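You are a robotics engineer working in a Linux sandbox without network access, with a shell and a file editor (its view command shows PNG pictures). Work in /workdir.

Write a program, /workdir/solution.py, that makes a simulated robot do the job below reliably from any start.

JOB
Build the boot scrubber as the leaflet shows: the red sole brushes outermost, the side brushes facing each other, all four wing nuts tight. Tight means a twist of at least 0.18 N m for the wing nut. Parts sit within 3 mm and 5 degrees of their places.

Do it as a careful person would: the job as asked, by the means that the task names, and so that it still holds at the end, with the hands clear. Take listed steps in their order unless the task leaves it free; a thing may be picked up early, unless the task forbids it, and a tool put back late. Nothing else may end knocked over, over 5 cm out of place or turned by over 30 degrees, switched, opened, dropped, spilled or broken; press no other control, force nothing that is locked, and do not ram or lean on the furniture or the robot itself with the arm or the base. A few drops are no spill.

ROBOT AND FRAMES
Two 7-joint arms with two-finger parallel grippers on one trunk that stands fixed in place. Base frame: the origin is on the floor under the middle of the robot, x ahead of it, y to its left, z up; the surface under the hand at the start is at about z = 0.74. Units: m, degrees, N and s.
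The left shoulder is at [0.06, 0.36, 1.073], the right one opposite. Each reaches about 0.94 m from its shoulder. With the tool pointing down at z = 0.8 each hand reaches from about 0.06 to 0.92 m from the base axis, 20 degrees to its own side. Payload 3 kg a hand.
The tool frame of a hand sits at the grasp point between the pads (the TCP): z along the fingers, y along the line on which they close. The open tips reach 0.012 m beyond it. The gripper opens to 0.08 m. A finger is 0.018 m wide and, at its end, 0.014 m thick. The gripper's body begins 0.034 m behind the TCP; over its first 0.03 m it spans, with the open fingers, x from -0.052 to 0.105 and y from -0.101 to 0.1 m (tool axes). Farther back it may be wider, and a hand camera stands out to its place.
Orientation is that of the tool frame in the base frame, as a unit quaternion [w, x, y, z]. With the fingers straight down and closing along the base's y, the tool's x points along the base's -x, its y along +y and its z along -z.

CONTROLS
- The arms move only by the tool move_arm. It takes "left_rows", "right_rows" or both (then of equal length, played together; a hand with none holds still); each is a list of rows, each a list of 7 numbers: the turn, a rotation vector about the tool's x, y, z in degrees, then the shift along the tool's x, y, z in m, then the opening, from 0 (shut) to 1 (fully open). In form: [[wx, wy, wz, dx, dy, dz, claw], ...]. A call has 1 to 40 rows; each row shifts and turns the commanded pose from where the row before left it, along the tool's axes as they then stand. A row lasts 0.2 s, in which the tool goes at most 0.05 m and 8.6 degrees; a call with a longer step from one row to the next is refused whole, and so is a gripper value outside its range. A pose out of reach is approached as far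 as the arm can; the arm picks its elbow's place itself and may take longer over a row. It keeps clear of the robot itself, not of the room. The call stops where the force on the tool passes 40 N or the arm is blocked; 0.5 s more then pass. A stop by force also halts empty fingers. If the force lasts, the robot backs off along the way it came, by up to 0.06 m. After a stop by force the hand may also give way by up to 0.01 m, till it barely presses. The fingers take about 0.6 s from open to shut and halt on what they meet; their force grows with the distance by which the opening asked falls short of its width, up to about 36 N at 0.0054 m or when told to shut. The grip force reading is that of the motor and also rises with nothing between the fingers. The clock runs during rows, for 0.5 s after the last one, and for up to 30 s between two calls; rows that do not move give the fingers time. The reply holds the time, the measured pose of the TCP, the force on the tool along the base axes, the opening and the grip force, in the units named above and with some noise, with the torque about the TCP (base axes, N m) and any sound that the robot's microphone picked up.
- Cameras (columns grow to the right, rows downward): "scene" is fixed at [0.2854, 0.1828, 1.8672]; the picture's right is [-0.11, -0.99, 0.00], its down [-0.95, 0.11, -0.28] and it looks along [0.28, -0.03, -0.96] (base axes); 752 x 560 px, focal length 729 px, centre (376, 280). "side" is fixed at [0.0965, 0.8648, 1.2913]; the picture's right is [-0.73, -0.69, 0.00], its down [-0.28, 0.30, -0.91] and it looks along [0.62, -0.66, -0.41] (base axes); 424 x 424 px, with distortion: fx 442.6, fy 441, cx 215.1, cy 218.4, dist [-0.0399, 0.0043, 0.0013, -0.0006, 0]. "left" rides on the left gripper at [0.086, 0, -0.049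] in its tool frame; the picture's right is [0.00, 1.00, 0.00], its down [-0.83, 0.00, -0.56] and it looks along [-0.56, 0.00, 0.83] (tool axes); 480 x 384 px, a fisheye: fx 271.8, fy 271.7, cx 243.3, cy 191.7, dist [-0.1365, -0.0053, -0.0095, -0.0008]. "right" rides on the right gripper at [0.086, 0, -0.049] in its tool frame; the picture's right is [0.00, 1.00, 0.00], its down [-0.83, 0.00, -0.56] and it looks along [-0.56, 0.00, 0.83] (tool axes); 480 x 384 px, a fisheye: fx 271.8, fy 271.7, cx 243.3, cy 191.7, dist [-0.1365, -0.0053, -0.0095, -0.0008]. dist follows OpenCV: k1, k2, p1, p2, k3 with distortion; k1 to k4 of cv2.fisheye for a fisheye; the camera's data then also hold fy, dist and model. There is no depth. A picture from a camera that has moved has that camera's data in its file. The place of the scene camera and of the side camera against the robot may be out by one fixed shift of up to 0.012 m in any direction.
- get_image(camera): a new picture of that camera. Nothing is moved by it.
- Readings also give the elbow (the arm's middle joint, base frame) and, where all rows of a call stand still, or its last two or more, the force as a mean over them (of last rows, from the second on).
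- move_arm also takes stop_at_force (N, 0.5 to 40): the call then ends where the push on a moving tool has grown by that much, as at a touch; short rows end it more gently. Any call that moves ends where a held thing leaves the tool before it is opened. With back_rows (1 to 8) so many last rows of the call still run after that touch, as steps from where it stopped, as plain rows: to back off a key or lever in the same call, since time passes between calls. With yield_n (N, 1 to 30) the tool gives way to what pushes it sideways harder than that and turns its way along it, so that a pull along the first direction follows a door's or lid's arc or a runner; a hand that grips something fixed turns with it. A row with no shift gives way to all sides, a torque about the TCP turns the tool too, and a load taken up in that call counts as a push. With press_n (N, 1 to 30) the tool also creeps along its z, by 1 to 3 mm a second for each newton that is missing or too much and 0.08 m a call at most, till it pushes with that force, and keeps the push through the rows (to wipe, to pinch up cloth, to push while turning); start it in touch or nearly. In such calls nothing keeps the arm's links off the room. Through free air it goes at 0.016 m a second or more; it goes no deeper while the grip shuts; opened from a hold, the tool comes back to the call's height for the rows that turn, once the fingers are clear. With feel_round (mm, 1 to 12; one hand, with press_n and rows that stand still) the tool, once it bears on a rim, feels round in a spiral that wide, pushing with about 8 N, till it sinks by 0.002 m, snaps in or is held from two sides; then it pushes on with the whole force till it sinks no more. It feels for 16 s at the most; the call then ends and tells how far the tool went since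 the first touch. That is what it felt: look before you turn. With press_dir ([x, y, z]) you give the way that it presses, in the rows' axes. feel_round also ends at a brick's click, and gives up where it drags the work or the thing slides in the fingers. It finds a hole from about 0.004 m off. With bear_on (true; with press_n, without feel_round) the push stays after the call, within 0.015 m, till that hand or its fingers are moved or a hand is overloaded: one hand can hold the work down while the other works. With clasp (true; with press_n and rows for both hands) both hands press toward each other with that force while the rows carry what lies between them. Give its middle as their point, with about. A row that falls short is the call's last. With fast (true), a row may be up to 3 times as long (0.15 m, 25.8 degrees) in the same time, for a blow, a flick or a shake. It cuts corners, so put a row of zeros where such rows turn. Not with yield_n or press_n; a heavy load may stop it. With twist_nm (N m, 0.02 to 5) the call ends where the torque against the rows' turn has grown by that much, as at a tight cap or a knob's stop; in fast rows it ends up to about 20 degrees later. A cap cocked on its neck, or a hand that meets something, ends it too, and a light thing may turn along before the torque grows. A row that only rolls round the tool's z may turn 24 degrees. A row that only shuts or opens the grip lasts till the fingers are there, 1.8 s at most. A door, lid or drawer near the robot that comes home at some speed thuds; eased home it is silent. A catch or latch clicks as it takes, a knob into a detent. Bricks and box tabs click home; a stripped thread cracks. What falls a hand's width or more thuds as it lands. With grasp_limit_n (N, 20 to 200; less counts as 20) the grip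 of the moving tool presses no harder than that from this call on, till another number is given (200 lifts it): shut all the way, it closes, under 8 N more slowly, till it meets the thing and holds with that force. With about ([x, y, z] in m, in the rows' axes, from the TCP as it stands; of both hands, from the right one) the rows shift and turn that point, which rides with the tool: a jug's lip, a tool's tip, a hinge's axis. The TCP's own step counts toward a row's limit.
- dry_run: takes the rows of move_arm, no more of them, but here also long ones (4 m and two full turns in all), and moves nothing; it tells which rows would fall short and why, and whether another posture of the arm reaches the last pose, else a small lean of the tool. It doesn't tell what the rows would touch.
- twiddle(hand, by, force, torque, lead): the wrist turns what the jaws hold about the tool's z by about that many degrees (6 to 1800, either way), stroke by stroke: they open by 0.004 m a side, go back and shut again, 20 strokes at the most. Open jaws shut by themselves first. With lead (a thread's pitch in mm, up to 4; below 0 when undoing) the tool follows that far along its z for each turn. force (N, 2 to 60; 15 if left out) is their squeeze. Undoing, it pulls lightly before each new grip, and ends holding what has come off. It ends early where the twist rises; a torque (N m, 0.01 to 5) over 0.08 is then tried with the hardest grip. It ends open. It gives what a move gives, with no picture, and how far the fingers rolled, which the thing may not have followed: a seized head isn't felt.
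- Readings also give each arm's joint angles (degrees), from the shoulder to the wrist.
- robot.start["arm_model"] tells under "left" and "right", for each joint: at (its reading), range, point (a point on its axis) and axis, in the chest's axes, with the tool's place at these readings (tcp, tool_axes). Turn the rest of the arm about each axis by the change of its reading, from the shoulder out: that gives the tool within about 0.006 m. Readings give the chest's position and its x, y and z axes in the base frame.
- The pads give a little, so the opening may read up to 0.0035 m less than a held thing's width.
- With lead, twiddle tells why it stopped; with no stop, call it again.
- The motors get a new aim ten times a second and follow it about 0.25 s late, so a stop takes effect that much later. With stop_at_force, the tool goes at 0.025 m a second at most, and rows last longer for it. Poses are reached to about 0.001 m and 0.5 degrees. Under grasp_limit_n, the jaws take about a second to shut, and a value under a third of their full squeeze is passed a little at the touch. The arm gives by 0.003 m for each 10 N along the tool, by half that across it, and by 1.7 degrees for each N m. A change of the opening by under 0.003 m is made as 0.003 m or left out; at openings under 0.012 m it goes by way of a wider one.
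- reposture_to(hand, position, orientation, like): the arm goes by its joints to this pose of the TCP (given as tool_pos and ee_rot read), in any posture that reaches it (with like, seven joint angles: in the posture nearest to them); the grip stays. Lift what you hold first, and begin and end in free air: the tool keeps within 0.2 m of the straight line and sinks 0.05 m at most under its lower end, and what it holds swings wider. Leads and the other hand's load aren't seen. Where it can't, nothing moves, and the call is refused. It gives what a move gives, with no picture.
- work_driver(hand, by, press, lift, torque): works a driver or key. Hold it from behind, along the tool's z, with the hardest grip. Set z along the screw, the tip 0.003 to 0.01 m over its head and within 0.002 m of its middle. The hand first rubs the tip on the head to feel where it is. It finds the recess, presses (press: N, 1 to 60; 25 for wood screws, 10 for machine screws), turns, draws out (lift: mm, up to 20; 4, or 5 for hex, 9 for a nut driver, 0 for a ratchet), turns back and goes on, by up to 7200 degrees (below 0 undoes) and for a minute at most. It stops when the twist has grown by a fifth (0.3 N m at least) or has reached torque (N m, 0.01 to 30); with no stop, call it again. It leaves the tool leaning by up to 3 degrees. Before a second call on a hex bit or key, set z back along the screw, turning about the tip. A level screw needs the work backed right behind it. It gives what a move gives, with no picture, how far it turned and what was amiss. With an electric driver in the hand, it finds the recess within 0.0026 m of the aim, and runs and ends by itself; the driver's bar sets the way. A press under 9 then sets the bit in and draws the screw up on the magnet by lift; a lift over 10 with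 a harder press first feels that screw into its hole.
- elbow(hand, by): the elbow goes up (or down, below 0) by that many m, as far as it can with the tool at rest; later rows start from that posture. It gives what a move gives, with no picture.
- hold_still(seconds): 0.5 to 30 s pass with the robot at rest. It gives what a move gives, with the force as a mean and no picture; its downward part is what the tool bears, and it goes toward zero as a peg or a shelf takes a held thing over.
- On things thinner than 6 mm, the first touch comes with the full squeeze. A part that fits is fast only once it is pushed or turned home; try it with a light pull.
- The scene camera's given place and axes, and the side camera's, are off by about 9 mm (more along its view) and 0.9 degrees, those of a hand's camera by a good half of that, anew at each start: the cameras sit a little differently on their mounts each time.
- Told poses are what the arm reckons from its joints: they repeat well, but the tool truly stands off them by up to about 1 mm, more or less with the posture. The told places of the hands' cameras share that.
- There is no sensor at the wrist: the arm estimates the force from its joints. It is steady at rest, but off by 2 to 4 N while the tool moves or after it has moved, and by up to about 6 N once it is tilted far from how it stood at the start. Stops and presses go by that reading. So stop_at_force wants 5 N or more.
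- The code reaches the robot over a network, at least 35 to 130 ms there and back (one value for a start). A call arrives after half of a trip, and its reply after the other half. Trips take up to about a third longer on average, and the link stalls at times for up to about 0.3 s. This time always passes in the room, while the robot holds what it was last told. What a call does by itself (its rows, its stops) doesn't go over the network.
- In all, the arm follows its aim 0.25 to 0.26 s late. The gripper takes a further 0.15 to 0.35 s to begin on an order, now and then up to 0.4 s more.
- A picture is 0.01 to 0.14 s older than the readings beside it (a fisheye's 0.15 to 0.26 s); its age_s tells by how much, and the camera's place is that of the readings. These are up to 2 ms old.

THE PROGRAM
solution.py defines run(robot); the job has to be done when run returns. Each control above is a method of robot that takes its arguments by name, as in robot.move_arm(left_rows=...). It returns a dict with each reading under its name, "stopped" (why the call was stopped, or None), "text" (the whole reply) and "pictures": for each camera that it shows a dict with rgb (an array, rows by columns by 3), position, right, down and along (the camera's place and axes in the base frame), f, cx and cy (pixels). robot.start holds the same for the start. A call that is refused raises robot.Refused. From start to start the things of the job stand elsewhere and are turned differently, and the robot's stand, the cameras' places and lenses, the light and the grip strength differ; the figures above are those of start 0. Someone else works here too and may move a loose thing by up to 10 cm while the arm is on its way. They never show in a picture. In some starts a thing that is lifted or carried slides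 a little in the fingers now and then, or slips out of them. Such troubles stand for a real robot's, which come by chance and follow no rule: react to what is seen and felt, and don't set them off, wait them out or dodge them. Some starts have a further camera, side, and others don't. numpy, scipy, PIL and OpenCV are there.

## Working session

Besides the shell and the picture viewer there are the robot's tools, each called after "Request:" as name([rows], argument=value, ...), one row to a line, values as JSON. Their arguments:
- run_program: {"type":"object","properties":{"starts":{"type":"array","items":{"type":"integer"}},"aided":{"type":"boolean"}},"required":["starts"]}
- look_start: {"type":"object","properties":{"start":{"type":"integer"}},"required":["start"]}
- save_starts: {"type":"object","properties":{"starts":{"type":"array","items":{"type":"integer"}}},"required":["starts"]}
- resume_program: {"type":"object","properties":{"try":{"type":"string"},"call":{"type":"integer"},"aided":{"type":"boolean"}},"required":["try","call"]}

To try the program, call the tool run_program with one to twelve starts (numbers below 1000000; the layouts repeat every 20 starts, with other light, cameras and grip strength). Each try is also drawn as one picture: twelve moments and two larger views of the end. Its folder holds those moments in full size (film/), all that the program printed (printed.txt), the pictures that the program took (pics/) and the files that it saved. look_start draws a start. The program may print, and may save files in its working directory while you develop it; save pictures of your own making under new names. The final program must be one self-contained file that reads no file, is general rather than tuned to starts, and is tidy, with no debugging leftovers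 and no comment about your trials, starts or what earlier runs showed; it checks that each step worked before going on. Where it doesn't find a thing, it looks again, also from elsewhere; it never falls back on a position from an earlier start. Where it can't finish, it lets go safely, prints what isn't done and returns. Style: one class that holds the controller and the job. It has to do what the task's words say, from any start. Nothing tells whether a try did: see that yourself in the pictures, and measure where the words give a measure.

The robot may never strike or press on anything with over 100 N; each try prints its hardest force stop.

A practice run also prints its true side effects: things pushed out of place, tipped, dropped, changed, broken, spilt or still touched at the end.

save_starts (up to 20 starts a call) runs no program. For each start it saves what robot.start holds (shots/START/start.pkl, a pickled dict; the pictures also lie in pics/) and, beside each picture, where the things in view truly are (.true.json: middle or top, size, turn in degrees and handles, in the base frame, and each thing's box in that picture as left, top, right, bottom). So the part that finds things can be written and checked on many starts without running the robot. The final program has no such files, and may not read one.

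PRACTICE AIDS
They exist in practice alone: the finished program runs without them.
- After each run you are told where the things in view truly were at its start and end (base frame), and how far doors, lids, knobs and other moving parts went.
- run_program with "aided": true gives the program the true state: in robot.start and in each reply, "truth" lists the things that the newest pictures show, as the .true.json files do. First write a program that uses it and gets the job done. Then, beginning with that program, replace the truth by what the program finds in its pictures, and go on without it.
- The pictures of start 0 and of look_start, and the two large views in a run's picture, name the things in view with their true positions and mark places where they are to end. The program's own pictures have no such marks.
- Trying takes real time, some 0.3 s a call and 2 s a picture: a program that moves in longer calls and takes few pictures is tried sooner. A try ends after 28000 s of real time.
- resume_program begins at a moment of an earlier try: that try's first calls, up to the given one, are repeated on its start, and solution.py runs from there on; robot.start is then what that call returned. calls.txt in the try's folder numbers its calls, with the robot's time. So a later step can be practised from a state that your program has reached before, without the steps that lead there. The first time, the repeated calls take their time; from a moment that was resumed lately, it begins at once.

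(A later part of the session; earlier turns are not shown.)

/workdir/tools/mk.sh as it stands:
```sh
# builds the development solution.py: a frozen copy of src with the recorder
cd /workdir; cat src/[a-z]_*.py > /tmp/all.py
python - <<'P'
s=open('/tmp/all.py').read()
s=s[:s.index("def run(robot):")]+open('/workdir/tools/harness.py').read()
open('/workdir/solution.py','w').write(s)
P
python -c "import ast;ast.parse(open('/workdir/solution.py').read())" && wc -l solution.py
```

```bash
cd /workdir && cat tools/harness.py && time python tools/mock.py q 3 7 2>&1 | tail -20; bash tools/mk.sh
```

```text
import sys, pickle, time; sys.path.insert(0,'/workdir/tools')
import rec
cv2.setNumThreads(1)
np.set_printoptions(precision=1,suppress=True,linewidth=200)
def show(T): return f"{T[:3,3]*1000}{Rotation.from_matrix(T[:3,:3]).as_rotvec(degrees=True)}"
def _note(self,*a): print('%.0f c%d p%d'%(self.reading['clock'],self.robot.n,self.robot.np),*[round(float(x),3) if isinstance(x,(float,np.floating)) else x for x in a],flush=True)
Scrubber.note=_note
def _state(self):
    light=lambda t:t and dict(kind=t.kind,pose=t.pose,merit=t.merit)
    with open('states.pkl','ab') as f:
        pickle.dump(dict(call=self.robot.n,pics=self.robot.np,mount=self.mount,wood=self.wood,base=light(self.base),scenery=list(map(light,self.scenery)),loose=list(map(light,self.loose)),
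            fitted=[vars(p) for p in self.fitted],held={h:light(t) for h,t in self.held.items()},seen=self.base_seen_by,shoulder=self.shoulder),f)
def _wrap(name):
    f=getattr(Scrubber,name)
    def g(self,*a,**k):
        self.robot.tag=name; _state(self); r=f(self,*a,**k)
        if name=='survey': self.note('survey',' '.join('%s%.0f'%(t.kind[:2],100*t.merit) for t in [self.base]+self.scenery+self.loose),'cpu',round(time.process_time()))
        if name=='install': self.note('======',a[0],len(self.fitted),'cpu',round(time.process_time()))
        return r
    setattr(Scrubber,name,g)
for n in ('survey','install','measure_base','inspect','pick','insert','lay_down','pass_over','tighten','fetch_base','check_hold'): _wrap(n)
def nut_truth(s,hand):
    t=s.robot.r.get_image(camera=hand).get('truth') or []; p=s.tool(hand)[:3,3]
    return [(x['centre'],x['yaw'],x['foot_top_z']) for x in t if x['name']=='wing nut' and np.linalg.norm(x['centre']-p)<.04]
def _note2(self,*a):
    if a[0]=='twiddle' and 'truth' in self.robot.start: a=(*a,nut_truth(self,min(HANDS,key=lambda h:self.aim[h][2,3])))
    _note(self,*a)
Scrubber.note=_note2
def probe(s):
    for nut in [p for p in s.fitted if p.kind==NUT][:2]:
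        hand=s.base_seen_by; start=s.stroke_start(hand,nut.place)
        tool=lambda yaw:pose((s.base.pose@nut.pose)[:3,3]+16*MM*Z)@turn(Z,yaw)@DOWN
        yaw=start+30-(start+30-heading((s.base.pose@nut.pose)[:3,0]))%180
        s.opening[hand]=.046; s.travel(hand,shift(z=.025)@tool(yaw)); s.feel_towards(hand,tool(yaw)); s.note('probe',nut_truth(s,hand))
        for k in range(1,8):
            s.set_fingers(hand,0); s.move(hand,tool(yaw-10*k)); a=s.robot.hold_still(seconds=1); s.set_fingers(hand,.046); b=s.robot.hold_still(seconds=1)
            d=a[hand+'_ft_torque'][2]-b[hand+'_ft_torque'][2]
            s.note('probe',k,d,a[hand+'_width'],nut_truth(s,hand))
            if abs(d)>.33: break
        s.rise(hand,.025); s.measure_base(hand)
    for hand in HANDS: s.park(hand)
def job(r):
    s=Scrubber(r); s.build()
    if PROBE and not s.steps_left(): probe(s)
PROBE=True
def run(robot): rec.main(job,robot)
The boot scrubber is built.
3 cpu 66 sim 1260 [-40.  -0.   0.]|yeL 4/2|yeR 11/3|reL 7/1|reL 9/3|clR 5/1|ASIDE1|clR 5/1|spL 3/0|spL 3/0|spL 3/0|spL 35/5*|spL 3/0|SIR 1/0|SIR 1/0|wiR 5/1|wiR 35/4*|wiR 4/1|wiR 36/4*|wiR 4/1|ASIDE0|wiR 45/7*|wiR 3/1
The boot scrubber is built.
7 cpu 70 sim 1176 [ 0. -0.  0.] rv|yeL 1/0|yeL 8/2|reL 7/1|reL 8/2|clR 5/1|ASIDE1|clR 5/1|spL 3/0|spL 3/0|spL 3/0|spL 4/0|SIR 1/0|SIL 1/0|wiR 5/1|wiR 37/6*|wiR 4/1|wiR 39/3*|wiR 3/1|wiR 39/3*|wiR 4/1
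1869 solution.py
real	2m33.711s
user	2m16.625s
sys	0m0.417s
```

Request:
run_program(starts=[100,102,104,105,107,110,111,112])

```text
start 100: the program ran to its end; ended at 2074 s after 882 calls; force stops 0; side effects: none; picture: runs/017_start100/film.png
truly, at the start (base frame, m): scrubber base middle [0.675, 0.065, 0.795], turned -90.0 degrees; stiff sole brush middle [0.736, 0.419, 0.765], turned -71.0 degrees; soft sole brush middle [0.488, 0.259, 0.761], turned -149.0 degrees; soft sole brush middle [0.867, 0.469, 0.753], turned -98.0 degrees; stiff sole brush middle [0.645, 0.393, 0.765], turned -88.0 degrees; clamp bar middle [0.584, -0.185, 0.754], turned 0.0 degrees; side brush middle [0.712, -0.185, 0.767], turned 0.0 degrees; clamp bar middle [0.64, -0.185, 0.754], turned 0.0 degrees; side brush middle [0.798, -0.185, 0.767], turned 0.0 degrees; spacer middle [0.552, 0.415, 0.76], turned 113.0 degrees; spacer middle [0.747, 0.271, 0.76], turned -15.0 degrees; spacer middle [0.688, 0.28, 0.76], turned 89.0 degrees; spacer middle [0.816, 0.208, 0.749], turned -177.0 degrees; wing nut middle [0.659, -0.341, 0.756], turned -40.0 degrees; wing nut middle [0.674, -0.295, 0.756], turned 18.0 degrees; wing nut middle [0.733, -0.32, 0.758], turned -90.0 degrees
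truly, at the end (base frame, m): scrubber base middle [0.606, 0.066, 0.795], turned -90.0 degrees; stiff sole brush middle [0.537, 0.066, 0.77], turned -90.0 degrees; soft sole brush middle [0.584, 0.066, 0.77], turned 90.0 degrees; soft sole brush middle [0.629, 0.066, 0.77], turned 90.0 degrees; stiff sole brush middle [0.675, 0.066, 0.77], turned -90.0 degrees; clamp bar middle [0.606, 0.151, 0.773], turned -89.0 degrees; side brush middle [0.606, 0.137, 0.818], turned -89.0 degrees; clamp bar middle [0.607, -0.019, 0.773], turned -90.0 degrees; side brush middle [0.607, -0.006, 0.818], turned 91.0 degrees; spacer middle [0.561, 0.15, 0.789], turned 79.0 degrees; spacer middle [0.561, -0.019, 0.789], turned -33.0 degrees; spacer middle [0.652, 0.15, 0.788], turned 70.0 degrees; spacer middle [0.653, -0.018, 0.788], turned -82.0 degrees; wing nut middle [0.561, -0.02, 0.845], turned -72.0 degrees; wing nut middle [0.652, 0.151, 0.845], turned 176.0 degrees; wing nut middle [0.56, 0.15, 0.845], turned -77.0 degrees

start 102: the program ran to its end; ended at 1886 s after 807 calls; force stops 0; side effects: none; picture: runs/017_start102/film.png
truly, at the start (base frame, m): scrubber base middle [0.626, 0.01, 0.795], turned -96.0 degrees; stiff sole brush middle [0.678, 0.337, 0.765], turned -90.0 degrees; soft sole brush middle [0.478, 0.327, 0.762], turned 149.0 degrees; soft sole brush middle [0.744, 0.337, 0.765], turned -90.0 degrees; stiff sole brush middle [0.612, 0.337, 0.765], turned -90.0 degrees; clamp bar middle [0.534, -0.235, 0.754], turned 0.0 degrees; side brush middle [0.662, -0.235, 0.767], turned 0.0 degrees; clamp bar middle [0.59, -0.235, 0.754], turned 0.0 degrees; side brush middle [0.748, -0.235, 0.767], turned 0.0 degrees; spacer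 middle [0.546, 0.197, 0.76], turned -90.0 degrees; spacer middle [0.644, 0.208, 0.76], turned 54.0 degrees; spacer middle [0.707, 0.201, 0.76], turned -18.0 degrees; spacer middle [0.796, 0.175, 0.749], turned 92.0 degrees; wing nut middle [0.784, -0.384, 0.756], turned -159.0 degrees; wing nut middle [0.617, -0.37, 0.758], turned -90.0 degrees; wing nut middle [0.683, -0.37, 0.758], turned -90.0 degrees
truly, at the end (base frame, m): scrubber base middle [0.623, 0.009, 0.795], turned -96.0 degrees; stiff sole brush middle [0.691, 0.002, 0.77], turned -96.0 degrees; soft sole brush middle [0.645, 0.006, 0.77], turned 84.0 degrees; soft sole brush middle [0.6, 0.012, 0.77], turned -96.0 degrees; stiff sole brush middle [0.555, 0.016, 0.77], turned -96.0 degrees; clamp bar middle [0.631, 0.093, 0.773], turned -96.0 degrees; side brush middle [0.63, 0.08, 0.818], turned -96.0 degrees; clamp bar middle [0.613, -0.075, 0.773], turned -96.0 degrees; side brush middle [0.616, -0.063, 0.818], turned 84.0 degrees; spacer middle [0.568, -0.071, 0.789], turned -108.0 degrees; spacer middle [0.585, 0.098, 0.789], turned 35.0 degrees; spacer middle [0.677, 0.088, 0.789], turned -11.0 degrees; spacer middle [0.659, -0.08, 0.789], turned 133.0 degrees; wing nut middle [0.568, -0.071, 0.845], turned -139.0 degrees; wing nut middle [0.586, 0.098, 0.845], turned -127.0 degrees; wing nut middle [0.678, 0.089, 0.845], turned -139.0 degrees

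start 104: the program ran to its end; ended at 1941 s after 798 calls; force stops 0; side effects: none; picture: runs/017_start104/film.png
truly, at the start (base frame, m): scrubber base middle [0.599, 0.111, 0.795], turned 167.0 degrees; stiff sole brush middle [0.676, 0.44, 0.765], turned -92.0 degrees; soft sole brush middle [0.479, 0.419, 0.762], turned 132.0 degrees; soft sole brush middle [0.721, 0.482, 0.765], turned 89.0 degrees; stiff sole brush middle [0.603, 0.491, 0.765], turned -85.0 degrees; clamp bar middle [0.534, -0.135, 0.754], turned 0.0 degrees; side brush middle [0.662, -0.135, 0.767], turned 0.0 degrees; clamp bar middle [0.59, -0.135, 0.754], turned 0.0 degrees; side brush middle [0.748, -0.135, 0.767], turned 0.0 degrees; spacer middle [0.517, 0.298, 0.76], turned -147.0 degrees; spacer middle [0.583, 0.319, 0.76], turned -127.0 degrees; spacer middle [0.664, 0.316, 0.76], turned -159.0 degrees; spacer middle [0.772, 0.476, 0.76], turned 156.0 degrees; wing nut middle [0.551, -0.27, 0.758], turned -90.0 degrees; wing nut middle [0.617, -0.27, 0.758], turned -90.0 degrees; wing nut middle [0.683, -0.27, 0.758], turned -90.0 degrees
truly, at the end (base frame, m): scrubber base middle [0.574, 0.112, 0.795], turned 168.0 degrees; stiff sole brush middle [0.558, 0.045, 0.77], turned 168.0 degrees; soft sole brush middle [0.569, 0.09, 0.77], turned 168.0 degrees; soft sole brush middle [0.578, 0.134, 0.77], turned -12.0 degrees; stiff sole brush middle [0.588, 0.179, 0.77], turned -12.0 degrees; clamp bar middle [0.491, 0.131, 0.773], turned -12.0 degrees; side brush middle [0.504, 0.128, 0.818], turned -12.0 degrees; clamp bar middle [0.656, 0.093, 0.773], turned -13.0 degrees; side brush middle [0.643, 0.096, 0.818], turned 168.0 degrees; spacer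 middle [0.647, 0.049, 0.789], turned 176.0 degrees; spacer middle [0.666, 0.139, 0.788], turned -135.0 degrees; spacer middle [0.501, 0.175, 0.789], turned -171.0 degrees; spacer middle [0.481, 0.085, 0.789], turned 106.0 degrees; wing nut middle [0.647, 0.049, 0.845], turned 11.0 degrees; wing nut middle [0.481, 0.085, 0.845], turned -118.0 degrees; wing nut middle [0.501, 0.175, 0.845], turned -143.0 degrees

start 105: the program ran to its end; ended at 2373 s after 1052 calls; force stops 0; side effects: none; picture: runs/017_start105/film.png
truly, at the start (base frame, m): scrubber base middle [0.63, -0.048, 0.795], turned -89.0 degrees; stiff sole brush middle [0.678, 0.287, 0.765], turned -90.0 degrees; soft sole brush middle [0.477, 0.284, 0.762], turned 166.0 degrees; soft sole brush middle [0.794, 0.321, 0.762], turned 106.0 degrees; stiff sole brush middle [0.612, 0.287, 0.765], turned -90.0 degrees; clamp bar middle [0.534, -0.285, 0.754], turned 0.0 degrees; side brush middle [0.662, -0.285, 0.767], turned 0.0 degrees; clamp bar middle [0.59, -0.285, 0.754], turned 0.0 degrees; side brush middle [0.748, -0.285, 0.767], turned 0.0 degrees; spacer middle [0.44, 0.224, 0.751], turned 89.0 degrees; spacer middle [0.604, 0.125, 0.76], turned -160.0 degrees; spacer middle [0.703, 0.096, 0.749], turned -9.0 degrees; spacer middle [0.523, 0.368, 0.76], turned -24.0 degrees; wing nut middle [0.724, -0.45, 0.756], turned -84.0 degrees; wing nut middle [0.588, -0.409, 0.756], turned 42.0 degrees; wing nut middle [0.671, -0.406, 0.756], turned 153.0 degrees
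truly, at the end (base frame, m): scrubber base middle [0.627, -0.05, 0.795], turned -89.0 degrees; stiff sole brush middle [0.558, -0.051, 0.77], turned -89.0 degrees; soft sole brush middle [0.605, -0.05, 0.77], turned 91.0 degrees; soft sole brush middle [0.65, -0.05, 0.77], turned 91.0 degrees; stiff sole brush middle [0.696, -0.049, 0.77], turned -89.0 degrees; clamp bar middle [0.626, 0.035, 0.773], turned -89.0 degrees; side brush middle [0.627, 0.022, 0.818], turned -89.0 degrees; clamp bar middle [0.629, -0.134, 0.773], turned -89.0 degrees; side brush middle [0.628, -0.122, 0.818], turned 91.0 degrees; spacer middle [0.675, -0.134, 0.789], turned 57.0 degrees; spacer middle [0.672, 0.036, 0.789], turned -147.0 degrees; spacer middle [0.583, -0.135, 0.789], turned -76.0 degrees; spacer middle [0.58, 0.034, 0.789], turned -51.0 degrees; wing nut middle [0.675, -0.134, 0.845], turned -97.0 degrees; wing nut middle [0.58, 0.034, 0.845], turned -175.0 degrees; wing nut middle [0.672, 0.036, 0.845], turned -86.0 degrees

start 107: the program ran to its end; ended at 2214 s after 921 calls; force stops 0; side effects: none; picture: runs/017_start107/film.png
truly, at the start (base frame, m): scrubber base middle [0.627, 0.019, 0.795], turned -92.0 degrees; stiff sole brush middle [0.678, 0.337, 0.765], turned -90.0 degrees; soft sole brush middle [0.497, 0.361, 0.763], turned -60.0 degrees; soft sole brush middle [0.758, 0.349, 0.765], turned -81.0 degrees; stiff sole brush middle [0.612, 0.337, 0.765], turned -90.0 degrees; clamp bar middle [0.534, -0.236, 0.754], turned 1.0 degrees; side brush middle [0.662, -0.235, 0.767], turned 1.0 degrees; clamp bar middle [0.607, -0.241, 0.754], turned -1.0 degrees; side brush middle [0.748, -0.234, 0.767], turned 1.0 degrees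; spacer middle [0.429, 0.191, 0.751], turned 29.0 degrees; spacer middle [0.612, 0.197, 0.76], turned -90.0 degrees; spacer middle [0.562, 0.224, 0.76], turned 63.0 degrees; spacer middle [0.744, 0.197, 0.76], turned -90.0 degrees; wing nut middle [0.553, -0.371, 0.758], turned -89.0 degrees; wing nut middle [0.632, -0.362, 0.756], turned -96.0 degrees; wing nut middle [0.596, -0.374, 0.756], turned -97.0 degrees
truly, at the end (base frame, m): scrubber base middle [0.626, 0.018, 0.795], turned -92.0 degrees; stiff sole brush middle [0.557, 0.02, 0.77], turned -92.0 degrees; soft sole brush middle [0.649, 0.017, 0.77], turned -91.0 degrees; soft sole brush middle [0.603, 0.019, 0.77], turned -92.0 degrees; stiff sole brush middle [0.695, 0.016, 0.77], turned -91.0 degrees; clamp bar middle [0.629, 0.103, 0.773], turned -92.0 degrees; side brush middle [0.625, -0.054, 0.818], turned 88.0 degrees; clamp bar middle [0.624, -0.067, 0.773], turned -91.0 degrees; side brush middle [0.629, 0.089, 0.818], turned -91.0 degrees; spacer middle [0.675, 0.101, 0.789], turned 16.0 degrees; spacer middle [0.67, -0.068, 0.789], turned -136.0 degrees; spacer middle [0.578, -0.065, 0.789], turned 46.0 degrees; spacer middle [0.583, 0.103, 0.789], turned -78.0 degrees; wing nut middle [0.582, 0.104, 0.845], turned 178.0 degrees; wing nut middle [0.67, -0.068, 0.845], turned -75.0 degrees; wing nut middle [0.578, -0.066, 0.845], turned 158.0 degrees

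start 110: the program ran to its end; ended at 1841 s after 773 calls; force stops 0; side effects: none; picture: runs/017_start110/film.png
truly, at the start (base frame, m): scrubber base middle [0.706, 0.006, 0.795], turned 177.0 degrees; stiff sole brush middle [0.728, 0.337, 0.765], turned -90.0 degrees; soft sole brush middle [0.503, 0.295, 0.761], turned -168.0 degrees; soft sole brush middle [0.794, 0.337, 0.765], turned -90.0 degrees; stiff sole brush middle [0.662, 0.337, 0.765], turned -90.0 degrees; clamp bar middle [0.584, -0.235, 0.754], turned 0.0 degrees; side brush middle [0.712, -0.235, 0.767], turned 0.0 degrees; clamp bar middle [0.64, -0.235, 0.754], turned 0.0 degrees; side brush middle [0.798, -0.235, 0.767], turned 0.0 degrees; spacer middle [0.502, 0.378, 0.751], turned 155.0 degrees; spacer middle [0.665, 0.216, 0.76], turned -18.0 degrees; spacer middle [0.623, 0.173, 0.76], turned 101.0 degrees; spacer middle [0.84, 0.278, 0.751], turned -8.0 degrees; wing nut middle [0.626, -0.394, 0.756], turned -59.0 degrees; wing nut middle [0.667, -0.37, 0.758], turned -90.0 degrees; wing nut middle [0.733, -0.37, 0.758], turned -90.0 degrees
truly, at the end (base frame, m): scrubber base middle [0.64, 0.004, 0.795], turned 177.0 degrees; stiff sole brush middle [0.644, 0.072, 0.77], turned -3.0 degrees; soft sole brush middle [0.641, 0.026, 0.77], turned 177.0 degrees; soft sole brush middle [0.64, -0.019, 0.77], turned -3.0 degrees; stiff sole brush middle [0.636, -0.065, 0.77], turned -3.0 degrees; clamp bar middle [0.556, 0.007, 0.773], turned -3.0 degrees; side brush middle [0.569, 0.007, 0.818], turned -2.0 degrees; clamp bar middle [0.725, -0.001, 0.773], turned -3.0 degrees; side brush middle [0.712, 0.0, 0.818], turned 177.0 degrees; spacer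 middle [0.558, 0.054, 0.789], turned 115.0 degrees; spacer middle [0.723, -0.047, 0.789], turned -36.0 degrees; spacer middle [0.554, -0.038, 0.788], turned 94.0 degrees; spacer middle [0.728, 0.046, 0.789], turned -35.0 degrees; wing nut middle [0.727, 0.045, 0.845], turned -7.0 degrees; wing nut middle [0.558, 0.054, 0.845], turned -73.0 degrees; wing nut middle [0.553, -0.038, 0.845], turned 177.0 degrees

start 111: the program ran to its end; ended at 1774 s after 730 calls; force stops 0; side effects: none; picture: runs/017_start111/film.png
truly, at the start (base frame, m): scrubber base middle [0.664, 0.026, 0.795], turned -169.0 degrees; stiff sole brush middle [0.678, 0.337, 0.765], turned -90.0 degrees; soft sole brush middle [0.446, 0.302, 0.761], turned 4.0 degrees; soft sole brush middle [0.782, 0.355, 0.765], turned -121.0 degrees; stiff sole brush middle [0.612, 0.337, 0.765], turned -90.0 degrees; clamp bar middle [0.532, -0.212, 0.754], turned -174.0 degrees; side brush middle [0.662, -0.235, 0.767], turned 0.0 degrees; clamp bar middle [0.59, -0.235, 0.754], turned 0.0 degrees; side brush middle [0.748, -0.235, 0.767], turned 0.0 degrees; spacer middle [0.421, 0.228, 0.751], turned 55.0 degrees; spacer middle [0.638, 0.178, 0.76], turned 44.0 degrees; spacer middle [0.662, 0.215, 0.76], turned -97.0 degrees; spacer middle [0.744, 0.197, 0.76], turned -90.0 degrees; wing nut middle [0.551, -0.37, 0.758], turned -90.0 degrees; wing nut middle [0.617, -0.37, 0.758], turned -90.0 degrees; wing nut middle [0.683, -0.37, 0.758], turned -90.0 degrees
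truly, at the end (base frame, m): scrubber base middle [0.627, 0.024, 0.795], turned -169.0 degrees; stiff sole brush middle [0.613, 0.092, 0.77], turned 12.0 degrees; soft sole brush middle [0.622, 0.046, 0.77], turned 11.0 degrees; soft sole brush middle [0.632, 0.002, 0.77], turned -169.0 degrees; stiff sole brush middle [0.64, -0.043, 0.77], turned 11.0 degrees; clamp bar middle [0.71, 0.04, 0.773], turned -169.0 degrees; side brush middle [0.556, 0.01, 0.818], turned 11.0 degrees; clamp bar middle [0.544, 0.008, 0.773], turned 11.0 degrees; side brush middle [0.697, 0.037, 0.818], turned -169.0 degrees; spacer middle [0.701, 0.086, 0.789], turned 51.0 degrees; spacer middle [0.553, -0.037, 0.789], turned 13.0 degrees; spacer middle [0.535, 0.053, 0.789], turned -129.0 degrees; spacer middle [0.719, -0.005, 0.788], turned -107.0 degrees; wing nut middle [0.701, 0.086, 0.845], turned -83.0 degrees; wing nut middle [0.719, -0.004, 0.845], turned 167.0 degrees; wing nut middle [0.534, 0.052, 0.845], turned -174.0 degrees

start 112: the program ran to its end; ended at 1946 s after 777 calls; force stops 0; side effects: none; picture: runs/017_start112/film.png
truly, at the start (base frame, m): scrubber base middle [0.676, -0.009, 0.795], turned 0.0 degrees; stiff sole brush middle [0.678, 0.337, 0.765], turned -90.0 degrees; soft sole brush middle [0.534, 0.373, 0.765], turned -99.0 degrees; soft sole brush middle [0.778, 0.337, 0.765], turned 80.0 degrees; stiff sole brush middle [0.612, 0.337, 0.765], turned -90.0 degrees; clamp bar middle [0.514, -0.191, 0.754], turned -176.0 degrees; side brush middle [0.662, -0.235, 0.767], turned 0.0 degrees; clamp bar middle [0.59, -0.235, 0.754], turned 0.0 degrees; side brush middle [0.748, -0.235, 0.767], turned 0.0 degrees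; spacer middle [0.45, 0.218, 0.751], turned -121.0 degrees; spacer middle [0.608, 0.154, 0.751], turned -123.0 degrees; spacer middle [0.574, 0.185, 0.76], turned 79.0 degrees; spacer middle [0.762, 0.187, 0.76], turned -70.0 degrees; wing nut middle [0.551, -0.37, 0.758], turned -90.0 degrees; wing nut middle [0.606, -0.362, 0.756], turned 71.0 degrees; wing nut middle [0.694, -0.355, 0.756], turned 175.0 degrees
truly, at the end (base frame, m): scrubber base middle [0.638, 0.001, 0.795], turned 0.0 degrees; stiff sole brush middle [0.639, -0.068, 0.77], turned -180.0 degrees; soft sole brush middle [0.638, 0.023, 0.77], turned 0.0 degrees; soft sole brush middle [0.638, -0.022, 0.77], turned -180.0 degrees; stiff sole brush middle [0.637, 0.07, 0.77], turned 0.0 degrees; clamp bar middle [0.723, 0.001, 0.773], turned -180.0 degrees; side brush middle [0.709, 0.001, 0.818], turned -179.0 degrees; clamp bar middle [0.553, 0.0, 0.773], turned 1.0 degrees; side brush middle [0.566, 0.001, 0.818], turned 0.0 degrees; spacer middle [0.553, 0.046, 0.789], turned -134.0 degrees; spacer middle [0.553, -0.046, 0.789], turned -146.0 degrees; spacer middle [0.723, -0.044, 0.789], turned 82.0 degrees; spacer middle [0.722, 0.048, 0.789], turned -92.0 degrees; wing nut middle [0.723, 0.047, 0.845], turned -140.0 degrees; wing nut middle [0.724, -0.045, 0.845], turned -81.0 degrees; wing nut middle [0.553, 0.046, 0.845], turned -18.0 degrees
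```

```bash
cd /workdir; for s in 100 102 104 105 107 110 111 112; do echo "== $s"; grep "Could not\|Not done\|built\|rocked\|push\|felt\|unclear\|Traceback" runs/017_start$s/out.txt | cut -c1-170; grep "probe [0-9]" runs/017_start$s/out.txt | awk '{printf "%s:%s ", $5,$6}'; echo; grep -c passed runs/017_start$s/calls2.txt; done
```

```text
== 100
477 c257 p72 rocked 25.284
The boot scrubber is built.
1:0.08 2:-0.18 3:0.48 1:-0.05 2:-0.01 3:0.04 4:0.26 5:0.29 6:0.29 7:1.34 
0
== 102
127 c60 p20 felt -0.684 [ 0.8 -2.2  5.3][-0.1  0.2  0.6]
Could not fit a yellow sole brush: the yellow sole brush has moved.
388 c203 p65 rocked 29.431
526 c281 p85 rocked 25.366
591 c318 p94 rocked 23.953
681 c368 p108 felt -0.511 [-0.4 -0.6 49.8][-0.2  0.2 -0. ]
1182 c557 p133 felt 5.07 [-0.4 -0.1  7.3][0. 0. 0.]
1428 c645 p144 felt 5.332 [-1.   0.9  8.3][0.2 0.3 0.6]
The boot scrubber is built.
1:0.27 2:0.08 3:-0.25 4:0.55 1:0.08 2:-0.08 3:0.02 4:0.73 
0
== 104
345 c182 p53 rocked 62.212
353 c184 p53 rocked 30.912
610 c324 p93 rocked -0.083
The boot scrubber is built.
1:0.08 2:-0.16 3:0.03 4:0.48 1:0.01 2:-0.01 3:-0.06 4:0.3 5:0.49 
0
== 105
Could not fit a yellow sole brush: the yellow sole brush slipped out of the left hand.
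242 c131 p41 rocked 3.995
Could not fit a red sole brush: the red sole brush slipped out of the left hand.
607 c324 p98 rocked 25.153
Could not fit a spacer: no spacer is to be seen.
Could not fit a side brush: the side brush slipped out of the right hand.
Could not fit a side brush: the side brush slipped out of the right hand.
The boot scrubber is built.
1:-0.02 2:0.0 3:0.34 1:0.07 2:-0.01 3:-0.05 4:0.18 5:0.58 
0
== 107
Could not fit a yellow sole brush: the yellow sole brush has moved.
Could not fit a yellow sole brush: the yellow sole brush has moved.
Could not fit a yellow sole brush: the yellow sole brush has moved.
The boot scrubber is built.
1:0.12 2:0.12 3:-0.06 4:0.39 1:0.09 2:-0.01 3:0.01 4:0.38 
0
== 110
151 c80 p24 rocked 3.405
156 c82 p24 rocked 3.405
162 c84 p24 rocked 3.205
654 c358 p105 felt 3.985 [-2.7 -0.   8.5][0.  0.1 0. ]
The boot scrubber is built.
1:0.02 2:-0.01 3:0.0 4:0.3 5:0.88 1:0.12 2:0.0 3:0.07 4:0.43 
0
== 111
549 c300 p88 rocked 1.502
The boot scrubber is built.
1:0.03 2:-0.03 3:0.11 4:0.57 1:0.27 2:-0.02 3:-0.02 4:0.52 
0
== 112
The boot scrubber is built.
1:0.08 2:0.0 3:-0.06 4:0.73 1:0.04 2:-0.03 3:-0.04 4:0.51 
0
```

View /workdir/runs/017_start105/film.png

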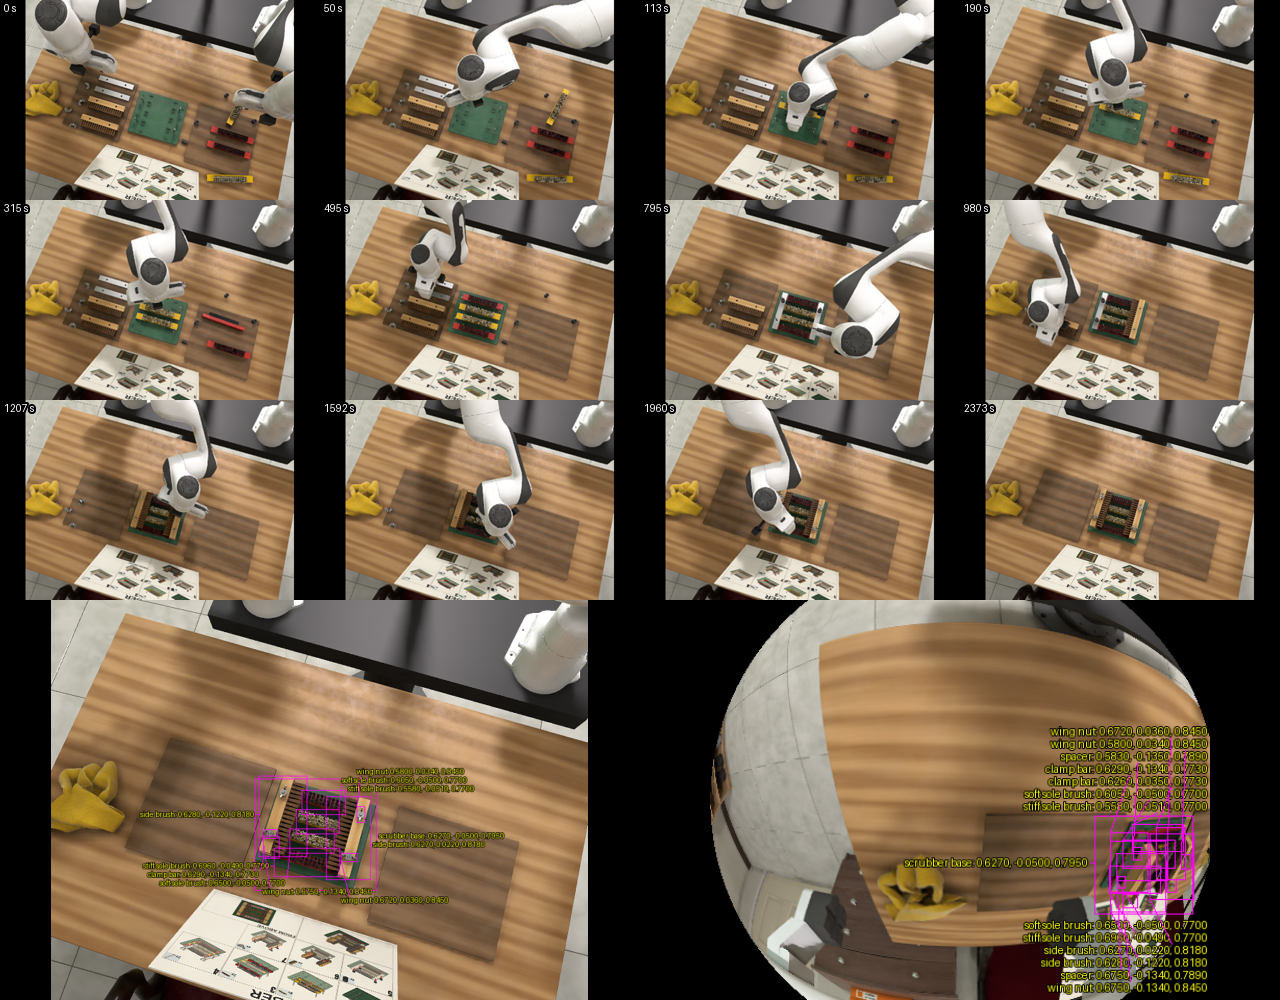

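```bash
cd /workdir && head -40 runs/017_start107/out.txt | cut -c1-220; echo; grep -B7 -A3 "Could not" runs/017_start105/out.txt | cut -c1-200
```

```text
53 c37 p14 survey ba65 le68 ma65 ma61 re66 re66 ye63 ye60 cl80 cl80 si68 si63 sp77 sp75 sp74 sp61 wi61 wi60 wi59 wi56 cpu 15
53 c37 p14 fetch [ 0. -0.  0.][0. 0. 0.]
82 c44 p16 base left [0.4 0.4 0. ][ 0. -0.  0.] 0.691
94 c51 p18 inspect yellow sole brush 0.667 [757.9 349.4 748.7][ -0.   -0.  -80.3] moved 1.25
94 c51 p18 plan left 1.473 0.2 [ 0.  0. 15.][  -0. -180.   -0.] 0.042 (np.float64(0.8309733288406851), 0.0, 0.036000000000000004)
96 c54 p19 last look 0.66 [ 0.1 -0.2  0. ][ 0.   0.  -0.1]
107 c59 p20 hold yellow sole brush 0.671 0.67 [-0.  -0.  -0.7][ 0.  -0.1 -0.1]
107 c59 p20 hover 0.742 [-0.8  0.6  0. ][-0.   0.  -0.4]
110 c61 p20 lowered 0.308 rim 8.0 fall 0.0
110 c61 p20 let go at 0.308
120 c67 p22 base left [-0.3 -0.2 -0. ][-0. -0. -0.] 0.665
120 c67 p22 sight yellow sole brush (0.63, '[0. 0. 0.][0. 0. 0.]') (0.57, '[0.2 0.1 0.2][1.  0.2 0. ]')
120 c67 p22 ====== yellow sole brush 1 cpu 17
128 c71 p24 inspect yellow sole brush 0.559 [498.9 361.1 746.1][ -2.7  -4.6 -59.9] moved 0.559
128 c71 p24 plan left 9.081 3.0 [-14.    0.   19.8][  -0. -180.   -0.] 0.042 (np.float64(5.647722118947403), 0.003, 0.03)
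130 c74 p25 last look 0.185 [-0. -0. -0.][-0. -0. -0.]
Could not fit a yellow sole brush: the yellow sole brush has moved.
165 c96 p33 survey ba68 le75 ma71 ma66 re64 re62 ye59 cl81 cl75 si72 si65 sp79 sp78 sp76 sp65 wi63 wi63 wi61 wi60 cpu 30
186 c102 p35 base left [ 0.4  0.4 -0. ][-0.  -0.   0.1] 0.647
186 c102 p35 sight yellow sole brush (0.0, '[0. 0. 0.][0. 0. 0.]')
197 c109 p37 inspect yellow sole brush 0.542 [499.2 361.2 745.2][ -2.7  -4.7 -59.9] moved 4.242
197 c109 p37 plan left 7.068 1.0 [ 0.   0.  18.6][  -0. -180.   -0.] 0.042 (np.float64(5.641779959688106), 0.003, 0.03)
200 c112 p38 last look 0.189 [ 0.1 -0.1  0. ][-0.  -0.  -0.1]
Could not fit a yellow sole brush: the yellow sole brush has moved.
233 c134 p46 survey ba70 le64 ma67 ma61 re61 re61 ye57 cl84 cl81 si66 si66 sp71 sp70 sp69 wi62 wi58 wi57 wi57 sp56 cpu 43
253 c140 p48 base left [-0.1 -0.1 -0. ][ 0.  -0.   0.1] 0.665
253 c140 p48 sight yellow sole brush (0.0, '[0. 0. 0.][0. 0. 0.]')
265 c147 p50 inspect yellow sole brush 0.557 [499.  361.  745.7][ -2.3  -4.  -59.5] moved 1.64
265 c147 p50 plan left 11.58 8.0 [-28.    0.   20.8][  0. 180.   0.] 0.042 (np.float64(3.1533738373226745), 0.003, 0.03)
268 c150 p51 last look 0.203 [ 0. -0. -0.][-0. -0. -0.]
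Could not fit a yellow sole brush: the yellow sole brush has moved.
302 c172 p59 survey ba70 le68 ma65 ma63 re69 re68 ye59 cl80 cl80 si67 si64 sp75 sp73 sp72 wi62 sp62 wi62 wi60 wi60 cpu 58
324 c179 p61 base left [ 0.5  0.2 -0. ][-0.  -0.   0.1] 0.654
324 c179 p61 sight yellow sole brush (0.0, '[0. 0. 0.][0. 0. 0.]')
336 c186 p63 inspect yellow sole brush 0.554 [498.9 360.6 748. ][ -2.5  -4.3 -59.8] moved 1.134
336 c186 p63 plan left 12.497 6.2 [ 9.4  0.  22.5][  0. 168.   0.] 0.042 (np.float64(5.8457432394869455), 0.003, 0.03)
339 c189 p64 last look 0.327 [-0.1  0.  -0. ][-0. -0. -0.]
350 c194 p65 hold yellow sole brush 0.651 0.651 [-0.1  0.  -0.1][-0.   0.8  0. ]
350 c194 p65 hover 0.822 [-0.5 -0.  -0.1][ 0.   0.  -0.1]
353 c196 p65 lowered 3.805 rim 8.0 fall 3.0

116 c61 p20 let go at 4.412
126 c67 p22 base left [-0.1  0.   0. ][-0. -0.  0.] 0.713
126 c67 p22 sight yellow sole brush (0.6, '[0. 0. 0.][0. 0. 0.]') (0.55, '[0.1 0.  0.2][ 0.9  0.  -0. ]')
126 c67 p22 ====== yellow sole brush 1 cpu 17
134 c71 p24 inspect yellow sole brush 0.558 [792.  320.7 749.1][  0.6  -0.5 104.8] moved 10.835
134 c71 p24 plan left 7.014 1.0 [ 0.   0.  18.6][180.   0.  -0.] 0.042 (np.float64(5.602003349179535), 0.003, 0.03)
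137 c74 p25 last look 0.66 [-0.  -0.1  0. ][0.  0.  0.1]
Could not fit a yellow sole brush: the yellow sole brush slipped out of the left hand.
177 c101 p33 survey ba67 le73 ma59 ma59 re64 re66 ye60 cl75 cl76 si70 si62 sp72 sp71 sp69 wi65 wi64 sp63 wi61 wi60 cpu 30
194 c105 p35 base right [-0.6  0.9 -0. ][0. 0. 0.] 0.641
194 c105 p35 sight yellow sole brush (0.0, '[-0.  -1.8  1.2][ 0.1 -2.8  0.8]') (0.0, '[0. 0. 0.][0. 0. 0.]')
--
242 c131 p41 let go at 3.995
252 c137 p43 base left [-0.2 -0.4 -0. ][-0.  -0.  -0.1] 0.702
252 c137 p43 sight yellow sole brush (0.74, '[0. 0. 0.][0. 0. 0.]') (0.67, '[ 0.  -0.1 -0. ][-0.6  0.2 -0.1]')
252 c137 p43 ====== yellow sole brush 2 cpu 33
261 c141 p45 inspect red sole brush 0.648 [612.2 287.7 748.7][  0.   0. -90.] moved 0.125
261 c141 p45 plan left 9.061 3.0 [-28.    0.   18.6][  -0. -180.   -0.] 0.042 (np.float64(5.586264923005904), 0.003, 0.03)
264 c144 p46 last look 0.659 [-0.  -0.3  0. ][0.  0.  0.1]
Could not fit a red sole brush: the red sole brush slipped out of the left hand.
301 c170 p54 survey ba72 le66 ma67 ma63 re72 re63 cl85 cl83 si65 si66 sp74 sp69 wi65 wi62 wi59 wi53 sp44 wi41 cpu 47
318 c174 p56 base right [ 0.5 -0.2 -0. ][0.  0.  0.1] 0.641
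318 c174 p56 sight red sole brush (0.0, '[ 0.5 -0.8  3.5][-0.1 -1.1 -1.1]') (0.0, '[0. 0. 0.][0. 0. 0.]')
--
764 c401 p118 hold spacer 0.487 0.458 [-0.5  0.   0.1][-0.   1.2 -0. ]
764 c401 p118 hover 0.579 [ 0.7 -1.   0. ][0. 0. 0.]
770 c403 p118 lowered 25.467 rim 72.0 fall 25.0
770 c403 p118 let go at 25.467
779 c409 p120 base right [-0.5 -0.2 -0. ][ 0. -0.  0.] 0.627
779 c409 p120 sight spacer (0.6, '[0. 0. 0.][0. 0. 0.]') (0.54, '[-0.2 -0.2 -1. ][-0.1  0.3 -1.1]')
779 c409 p120 ====== spacer 9 cpu 94
Could not fit a spacer: no spacer is to be seen.
811 c434 p128 survey ba69 le69 ma65 ma64 si69 si69 wi66 wi66 wi62 sp62 wi60 cpu 101
823 c438 p130 base right [ 0.3  0.5 -0. ][-0.   0.   0.1] 0.637
823 c438 p130 sight spacer (0.19, '[-0.2 -1.7  5.5][0. 0. 1.]') (0.19, '[0. 0. 0.][0. 0. 0.]')
--
888 c472 p140 let go at -0.244
896 c478 p142 base right [ 0.1  0.  -0. ][ 0. -0.  0.] 0.618
896 c478 p142 sight side brush (0.69, '[0. 0. 0.][0. 0. 0.]') (0.63, '[-0.  -1.1 -0.4][-1.2 -0.5  0.4]')
896 c478 p142 ====== side brush 11 cpu 106
904 c482 p144 inspect side brush 0.707 [ 733.6 -284.5  748.7][ -0.   -0.  -89.9] moved 0.381
904 c482 p144 plan right 1.346 0.0 [-0.  13.9 25. ][180.   0.   0.] 0.068 (np.float64(0.8800323523796351), 0.0, 0.062)
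906 c485 p145 last look 0.634 [ 0.   0.1 -0. ][-0.  -0.  -0.1]
Could not fit a side brush: the side brush slipped out of the right hand.
946 c513 p153 survey ba69 le71 ma64 ma64 si71 wi65 wi64 wi62 wi59 cpu 114
962 c519 p155 base right [-0.2  0.3 -0. ][-0.   0.   0.1] 0.625
962 c519 p155 sight side brush (0.07, '[-2.5  0.4  0.8][-0.1  1.7 -0.3]') (0.07, '[0. 0. 0.][0. 0. 0.]')
974 c526 p157 inspect side brush 0.709 [ 728.8 -283.9  748.7][ -0.   -0.  -90.9] moved 0.377
974 c526 p157 plan right 1.34 0.0 [ 0.  13.9 25. ][180.   0.  -0.] 0.068 (np.float64(0.8801076690518579), 0.0, 0.062)
977 c529 p158 last look 0.61 [-0.  0. -0.][-0. -0. -0.]
Could not fit a side brush: the side brush slipped out of the right hand.
1015 c557 p166 survey ba67 le63 ma66 ma61 si65 wi64 wi61 wi57 wi53 cpu 122
1027 c561 p168 base right [ 1.4  0.2 -0. ][-0.   0.   0.2] 0.632
1027 c561 p168 sight side brush (0.07, '[0. 0. 0.][0. 0. 0.]') (0.05, '[-1.  -1.1  9.7][-0.1  1.3 -0.4]')
```

```bash
cd /workdir && cat tools/dev.py tools/zoom.py tools/rec.py
```

```text
import pickle, sys, glob, time
_src=''.join(open(f).read() for f in sorted(glob.glob('/workdir/src/[a-z]_*.py')))
exec(compile(_src,'solution_all','exec'))
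np.set_printoptions(precision=2,suppress=True,linewidth=200)
SHAPES['wide mat']=shape([box((-135.5,135.5),(-142,142),(0,8.7),'mat')],spacing=8); SHAPES['square mat']=SHAPES[MAT]
def mkview(d,mount=NOMINAL_MOUNT):
    w,x,y,z=d['read'][d['cam']+'_ee_rot']; tool=pose(d['read'][d['cam']+'_tool_pos'],Rotation.from_quat([x,y,z,w]).as_matrix())
    if d.get('old'): tool=pose(d['position'],Rotation.from_matrix(np.column_stack([d[k] for k in ("right","down","along")])).as_matrix())@inverse(NOMINAL_MOUNT)
    v=make_view(d,tool,mount,d['read'][d['cam']+'_width']); v.tag=d['tag']; v.hand=d['cam']; v.truth=d['truth']; return v
def overlay(view,items,zoom=3,crop=None,gain=1.3,match=None):
    im=cv2.resize(np.clip(view.rgb*gain,0,255).astype(np.uint8),None,fx=zoom,fy=zoom,interpolation=cv2.INTER_CUBIC)[:,:,::-1].copy()
    allp=[]
    for m,T in items:
        px=project(view,visible_edges(view,m,T)[0]); allp.append(px)
        for p in px: cv2.circle(im,tuple(int(round(v*16)) for v in (p+.5)*zoom-.5),12,(255,0,255),-1,cv2.LINE_AA,4)
    if crop:
        allp=np.vstack(allp); c=(allp.min(0)+allp.max(0))/2 if len(allp) else view.centre
        im=cv2.getRectSubPix(im,crop,tuple(float(round(x)) for x in c*zoom))
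    return im
def grid(ims,n):
    ims=list(ims)
    while len(ims)%n: ims.append(np.zeros_like(ims[0]))
    return np.vstack([np.hstack(ims[i:i+n]) for i in range(0,len(ims),n)])
def load(r):
    f=open(glob.glob(f'/workdir/runs/{r}/log.pkl')[0],'rb'); x=pickle.load(f)
    if isinstance(x,list): return x
    out=[]; load.start=x['start']
    while True:
        try: out.append(pickle.load(f)); out[-1]['old']=r<'016'
        except Exception: return out
def run_of(i): return ('007' if i<10 else '008')+f'_start{i}'
def truth_of(i): return pickle.load(open(f'/workdir/runs/{run_of(i)}/truth.pkl','rb'))

KIND={'scrubber base':('base',0,(0,0,55)),'soft sole brush':('yellow sole brush',0,(0,0,16)),'stiff sole brush':('red sole brush',0,(0,0,16)),'clamp bar':('clamp bar',90,(0,0,5)),'side brush':('side brush',-90,(0,14,18)),'spacer':('spacer',0,(0,0,11)),'wing nut':('wing nut',0,(0,0,9.5))}
def truth_pose(t,tilt=None):
    f,dy,c=KIND[t['name']]
    return pose(t['centre'])@turn(Z,t['yaw'])@(tilt if tilt is not None else turn(X,t['tilt']))@turn(Z,dy)@shift(*(-np.array(c)*MM))
def show(T): return f"{T[:3,3]*1000} rv {Rotation.from_matrix(T[:3,:3]).as_rotvec(degrees=True)}"
CAL=pickle.load(open('/workdir/v/cal2.pkl','rb'))[1]
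def views_of(i,tags=('survey',),nominal=False):
    return [mkview(d,NOMINAL_MOUNT if nominal else CAL[(i,d['cam'])][0]) for d in load(run_of(i)) if tags is None or d['tag'] in tags]
def cviews(i,tags=('survey',),nominal=False):
    W={}
    for d in load(run_of(i)):
        if d['tag']=='survey': W.setdefault(d['cam'],[]).append(wood_colour(d['rgb']))
    V=views_of(i,tags,nominal)
    for v in V: read_colours(v,np.median(W[v.hand],0))
    return V
def classpic(v):
    cols=dict(wood=(60,100,140),mat=(40,50,70),tan=(255,0,255),green=(0,160,0),brown=(0,60,255),yellow=(0,255,255),red=(0,0,160),black=(160,0,0),pale=(150,255,150),grey=(255,255,255),steel=(255,255,0),dark=(255,100,0),paper=(200,200,255))
    c=v.colours.astype(np.float32)/255; k=c.argmax(0)
    return (np.array([cols[n] for n in COLOURS])[k]*c.max(0)[...,None]*(.4+.6*v.clear[...,None])).astype(np.uint8)
def drawmap(V,things,z=.752,cell=.002,box=(1.0,.3,.62,-.62),labels=True):
    xs=np.arange(box[0],box[1],-cell); ys=np.arange(box[2],box[3],-cell)
    P=np.stack([*np.meshgrid(xs,ys,indexing='ij'),np.full((len(xs),len(ys)),z)],-1); acc=0;W=0
    for v in V:
        px=project(v,apply(inverse(v.camera),P.reshape(-1,3))).reshape(len(xs),-1,2); ok=sample(v.clear.astype(np.float32),px)>.99
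        r=P-v.camera[:3,3]; w=ok*(np.abs(r[...,2])/np.linalg.norm(r,axis=-1))**40+1e-30
        acc=acc+sample(v.rgb,px)*w[...,None]; W=W+w
    im=(acc/W[...,None]).astype(np.uint8)[:,:,::-1].copy()
    f=lambda p:np.column_stack([(box[2]-p[:,1])/cell,(box[0]-p[:,0])/cell]).round().astype(np.int32)
    for t in things:
        for b in t.model.solids: cv2.polylines(im,[cv2.convexHull(f(apply(t.pose,b.corners)))],True,(255,0,255) if t.kind!=NUT else (255,255,0),1)
        if labels: cv2.putText(im,'%.0f'%(100*t.merit),tuple(int(x) for x in f(t.pose[None,:3,3])[0]+[8,-6]),0,.4,(255,255,255))
    return im
def compare(i,things):
    out=[]
    for t in truth_of(i):
        k=KIND[t['name']][0]; c=[x for x in things if x.kind==k]
        C=np.array(t['centre']); cen=np.array(KIND[t['name']][2])*MM
        if not c: out.append((k,None,None)); continue
        x=min(c,key=lambda x:np.linalg.norm(apply(x.pose,cen)-C)); e=(apply(x.pose,cen)-C)/MM
        tl=angle_between(x.pose[:3,2],Z); dt=min(abs(tl-t['tilt']),abs(180-tl-t['tilt']) if k in(BAR,SPACER,SIDE) else 999)
        out.append((k,e,dt))
    return out

def states(r):
    f=open(f'/workdir/runs/{r}/states.pkl','rb'); out=[]
    while True:
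        try: out.append(pickle.load(f))
        except Exception: return out
def state_at(S,call):
    s=[x for x in S if x['call']<=call][-1]; mk=lambda t:t and thing_at(t['kind'],t['pose'],t['merit'])
    o=Record(**s); o.base=mk(s['base']); o.scenery=list(map(mk,s['scenery'])); o.loose=list(map(mk,s['loose'])); o.held={h:mk(t) for h,t in s['held'].items()}
    o.fitted=[Record(**p) for p in s['fitted']]
    o.assembly=[o.base]+[thing_at(p.kind,o.base.pose@p.pose) for p in o.fitted] if o.base else []
    o.things=o.assembly+o.scenery+o.loose
    return o
def view_at(L,k,s):
    d=L[k]; v=mkview(d,s.mount[d['cam']]); read_colours(v,s.wood[d['cam']]); v.call=d['call']
    if s.held[d['cam']]: v.held=[(s.held[d['cam']].model.solids,v.tool@s.held[d['cam']].pose)]
    return v
def pics(run,ks,zoom=1,cls=True):
    L=load(run); S=states(run); ims=[]
    for k in ks:
        s=state_at(S,L[k]['call']); v=view_at(L,k,s)
        items=[(t.model,t.pose) for t in s.things if t.kind not in (LEAFLET,)]+[(t.model,v.tool@t.pose) for t in [s.held[v.hand]] if t]
        ims.append(overlay(v,items,zoom,gain=1.0))
        if cls: ims.append(cv2.resize(classpic(v),None,fx=zoom,fy=zoom))
    return ims
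exec(open('/workdir/tools/dev.py').read())
run=sys.argv[1]; ks=eval(sys.argv[2]); z=int(sys.argv[3]) if len(sys.argv)>3 else 4; kind=sys.argv[4] if len(sys.argv)>4 else NUT
L=load(run); S=states(run); ims=[]
for k in ks:
    s=state_at(S,L[k]['call']+1); v=view_at(L,k,state_at(S,L[k]['call']))
    c=[t for t in s.loose if t.kind==kind]; h=state_at(S,L[k]['call']).held[v.hand]
    if h: c=[thing_at(h.kind,v.tool@h.pose)]
    t=min(c,key=lambda t:np.linalg.norm(project(v,apply(inverse(v.camera),middle_of(t)))-v.centre))
    im=cv2.resize(np.clip(v.rgb*1.5,0,255).astype(np.uint8),None,fx=z,fy=z,interpolation=cv2.INTER_CUBIC)[:,:,::-1].copy()
    px=project(v,apply(inverse(v.camera),middle_of(t)))
    for p in project(v,visible_edges(v,t.model,t.pose)[0])[::2]: cv2.circle(im,tuple(int(round(x*16)) for x in (p+.5)*z-.5),10,(255,0,255),-1,cv2.LINE_AA,4)
    im=cv2.getRectSubPix(im,(440,440),tuple(float(round(x)) for x in px*z)); cv2.putText(im,f'{k} {v.tag}',(5,20),0,.6,(0,255,0),2); ims.append(im)
cv2.imwrite('/workdir/v/a.png',grid(ims,4))
"""development wrapper: records pictures and calls, sends prints to out.txt"""
import pickle, sys, time, traceback, numpy as np
class Rec:
    def __init__(s,robot):
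        s.r=robot; s.start=robot.start; s.Refused=robot.Refused; s.last=robot.start; s.n=0; s.np=0; s.tag=''; s.t0=time.time()
        s.f=open('log.pkl','wb'); s.calls=open('calls2.txt','w',buffering=1); s.truth=robot.start.get('truth')
        pickle.dump(dict(start={k:v for k,v in robot.start.items() if k!='pictures'}),s.f)
    def __getattr__(s,name):
        def f(**k):
            r=getattr(s.r,name)(**k); s.n+=1
            if name=='get_image':
                c=k['camera']; d=dict(r['pictures'][c]); s.truth=r.get('truth')
                d.update(cam=c,tag=s.tag,truth=s.truth,call=s.n,read={a:b for a,b in s.last.items() if a not in('pictures','truth','text','arm_model')})
                pickle.dump(d,s.f); s.f.flush(); print(s.n,'pic',c,'#%d'%s.np,s.tag,file=s.calls); s.np+=1
            elif name=='dry_run': print(s.n,name,r['text'][:150],file=s.calls)
            else:
                s.last=r; h=k.get('hand') or ('left' if 'left_rows' in k else 'right')
                extra={a:b for a,b in r.items() if a not in s.start and a!='truth' and 'allow' not in a and 'mean' not in a}
                print(s.n,r['clock'],name,h[0],len(k.get(h+'_rows',[])),{a:b for a,b in k.items() if 'rows' not in a or a=='back_rows'} or '',r[h+'_tool_pos'],'w',r[h+'_width'],r[h+'_grasp_force'],'F',r[h+'_contact_force'],'T',r[h+'_ft_torque'],(r['stopped'] or '')[:90],extra or '',file=s.calls)
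            return r
        return f
def main(fn,robot):
    out=sys.stdout; sys.stdout=open('out.txt','w',buffering=1); r=Rec(robot)
    try: fn(r)
    except Exception: traceback.print_exc(file=sys.stdout); print('CRASH',traceback.format_exc()[-200:],file=out)
    print('real %.0f s, cpu %.0f s, calls %d, pics %d'%(time.time()-r.t0,time.process_time(),r.n,r.np)); sys.stdout=out
```

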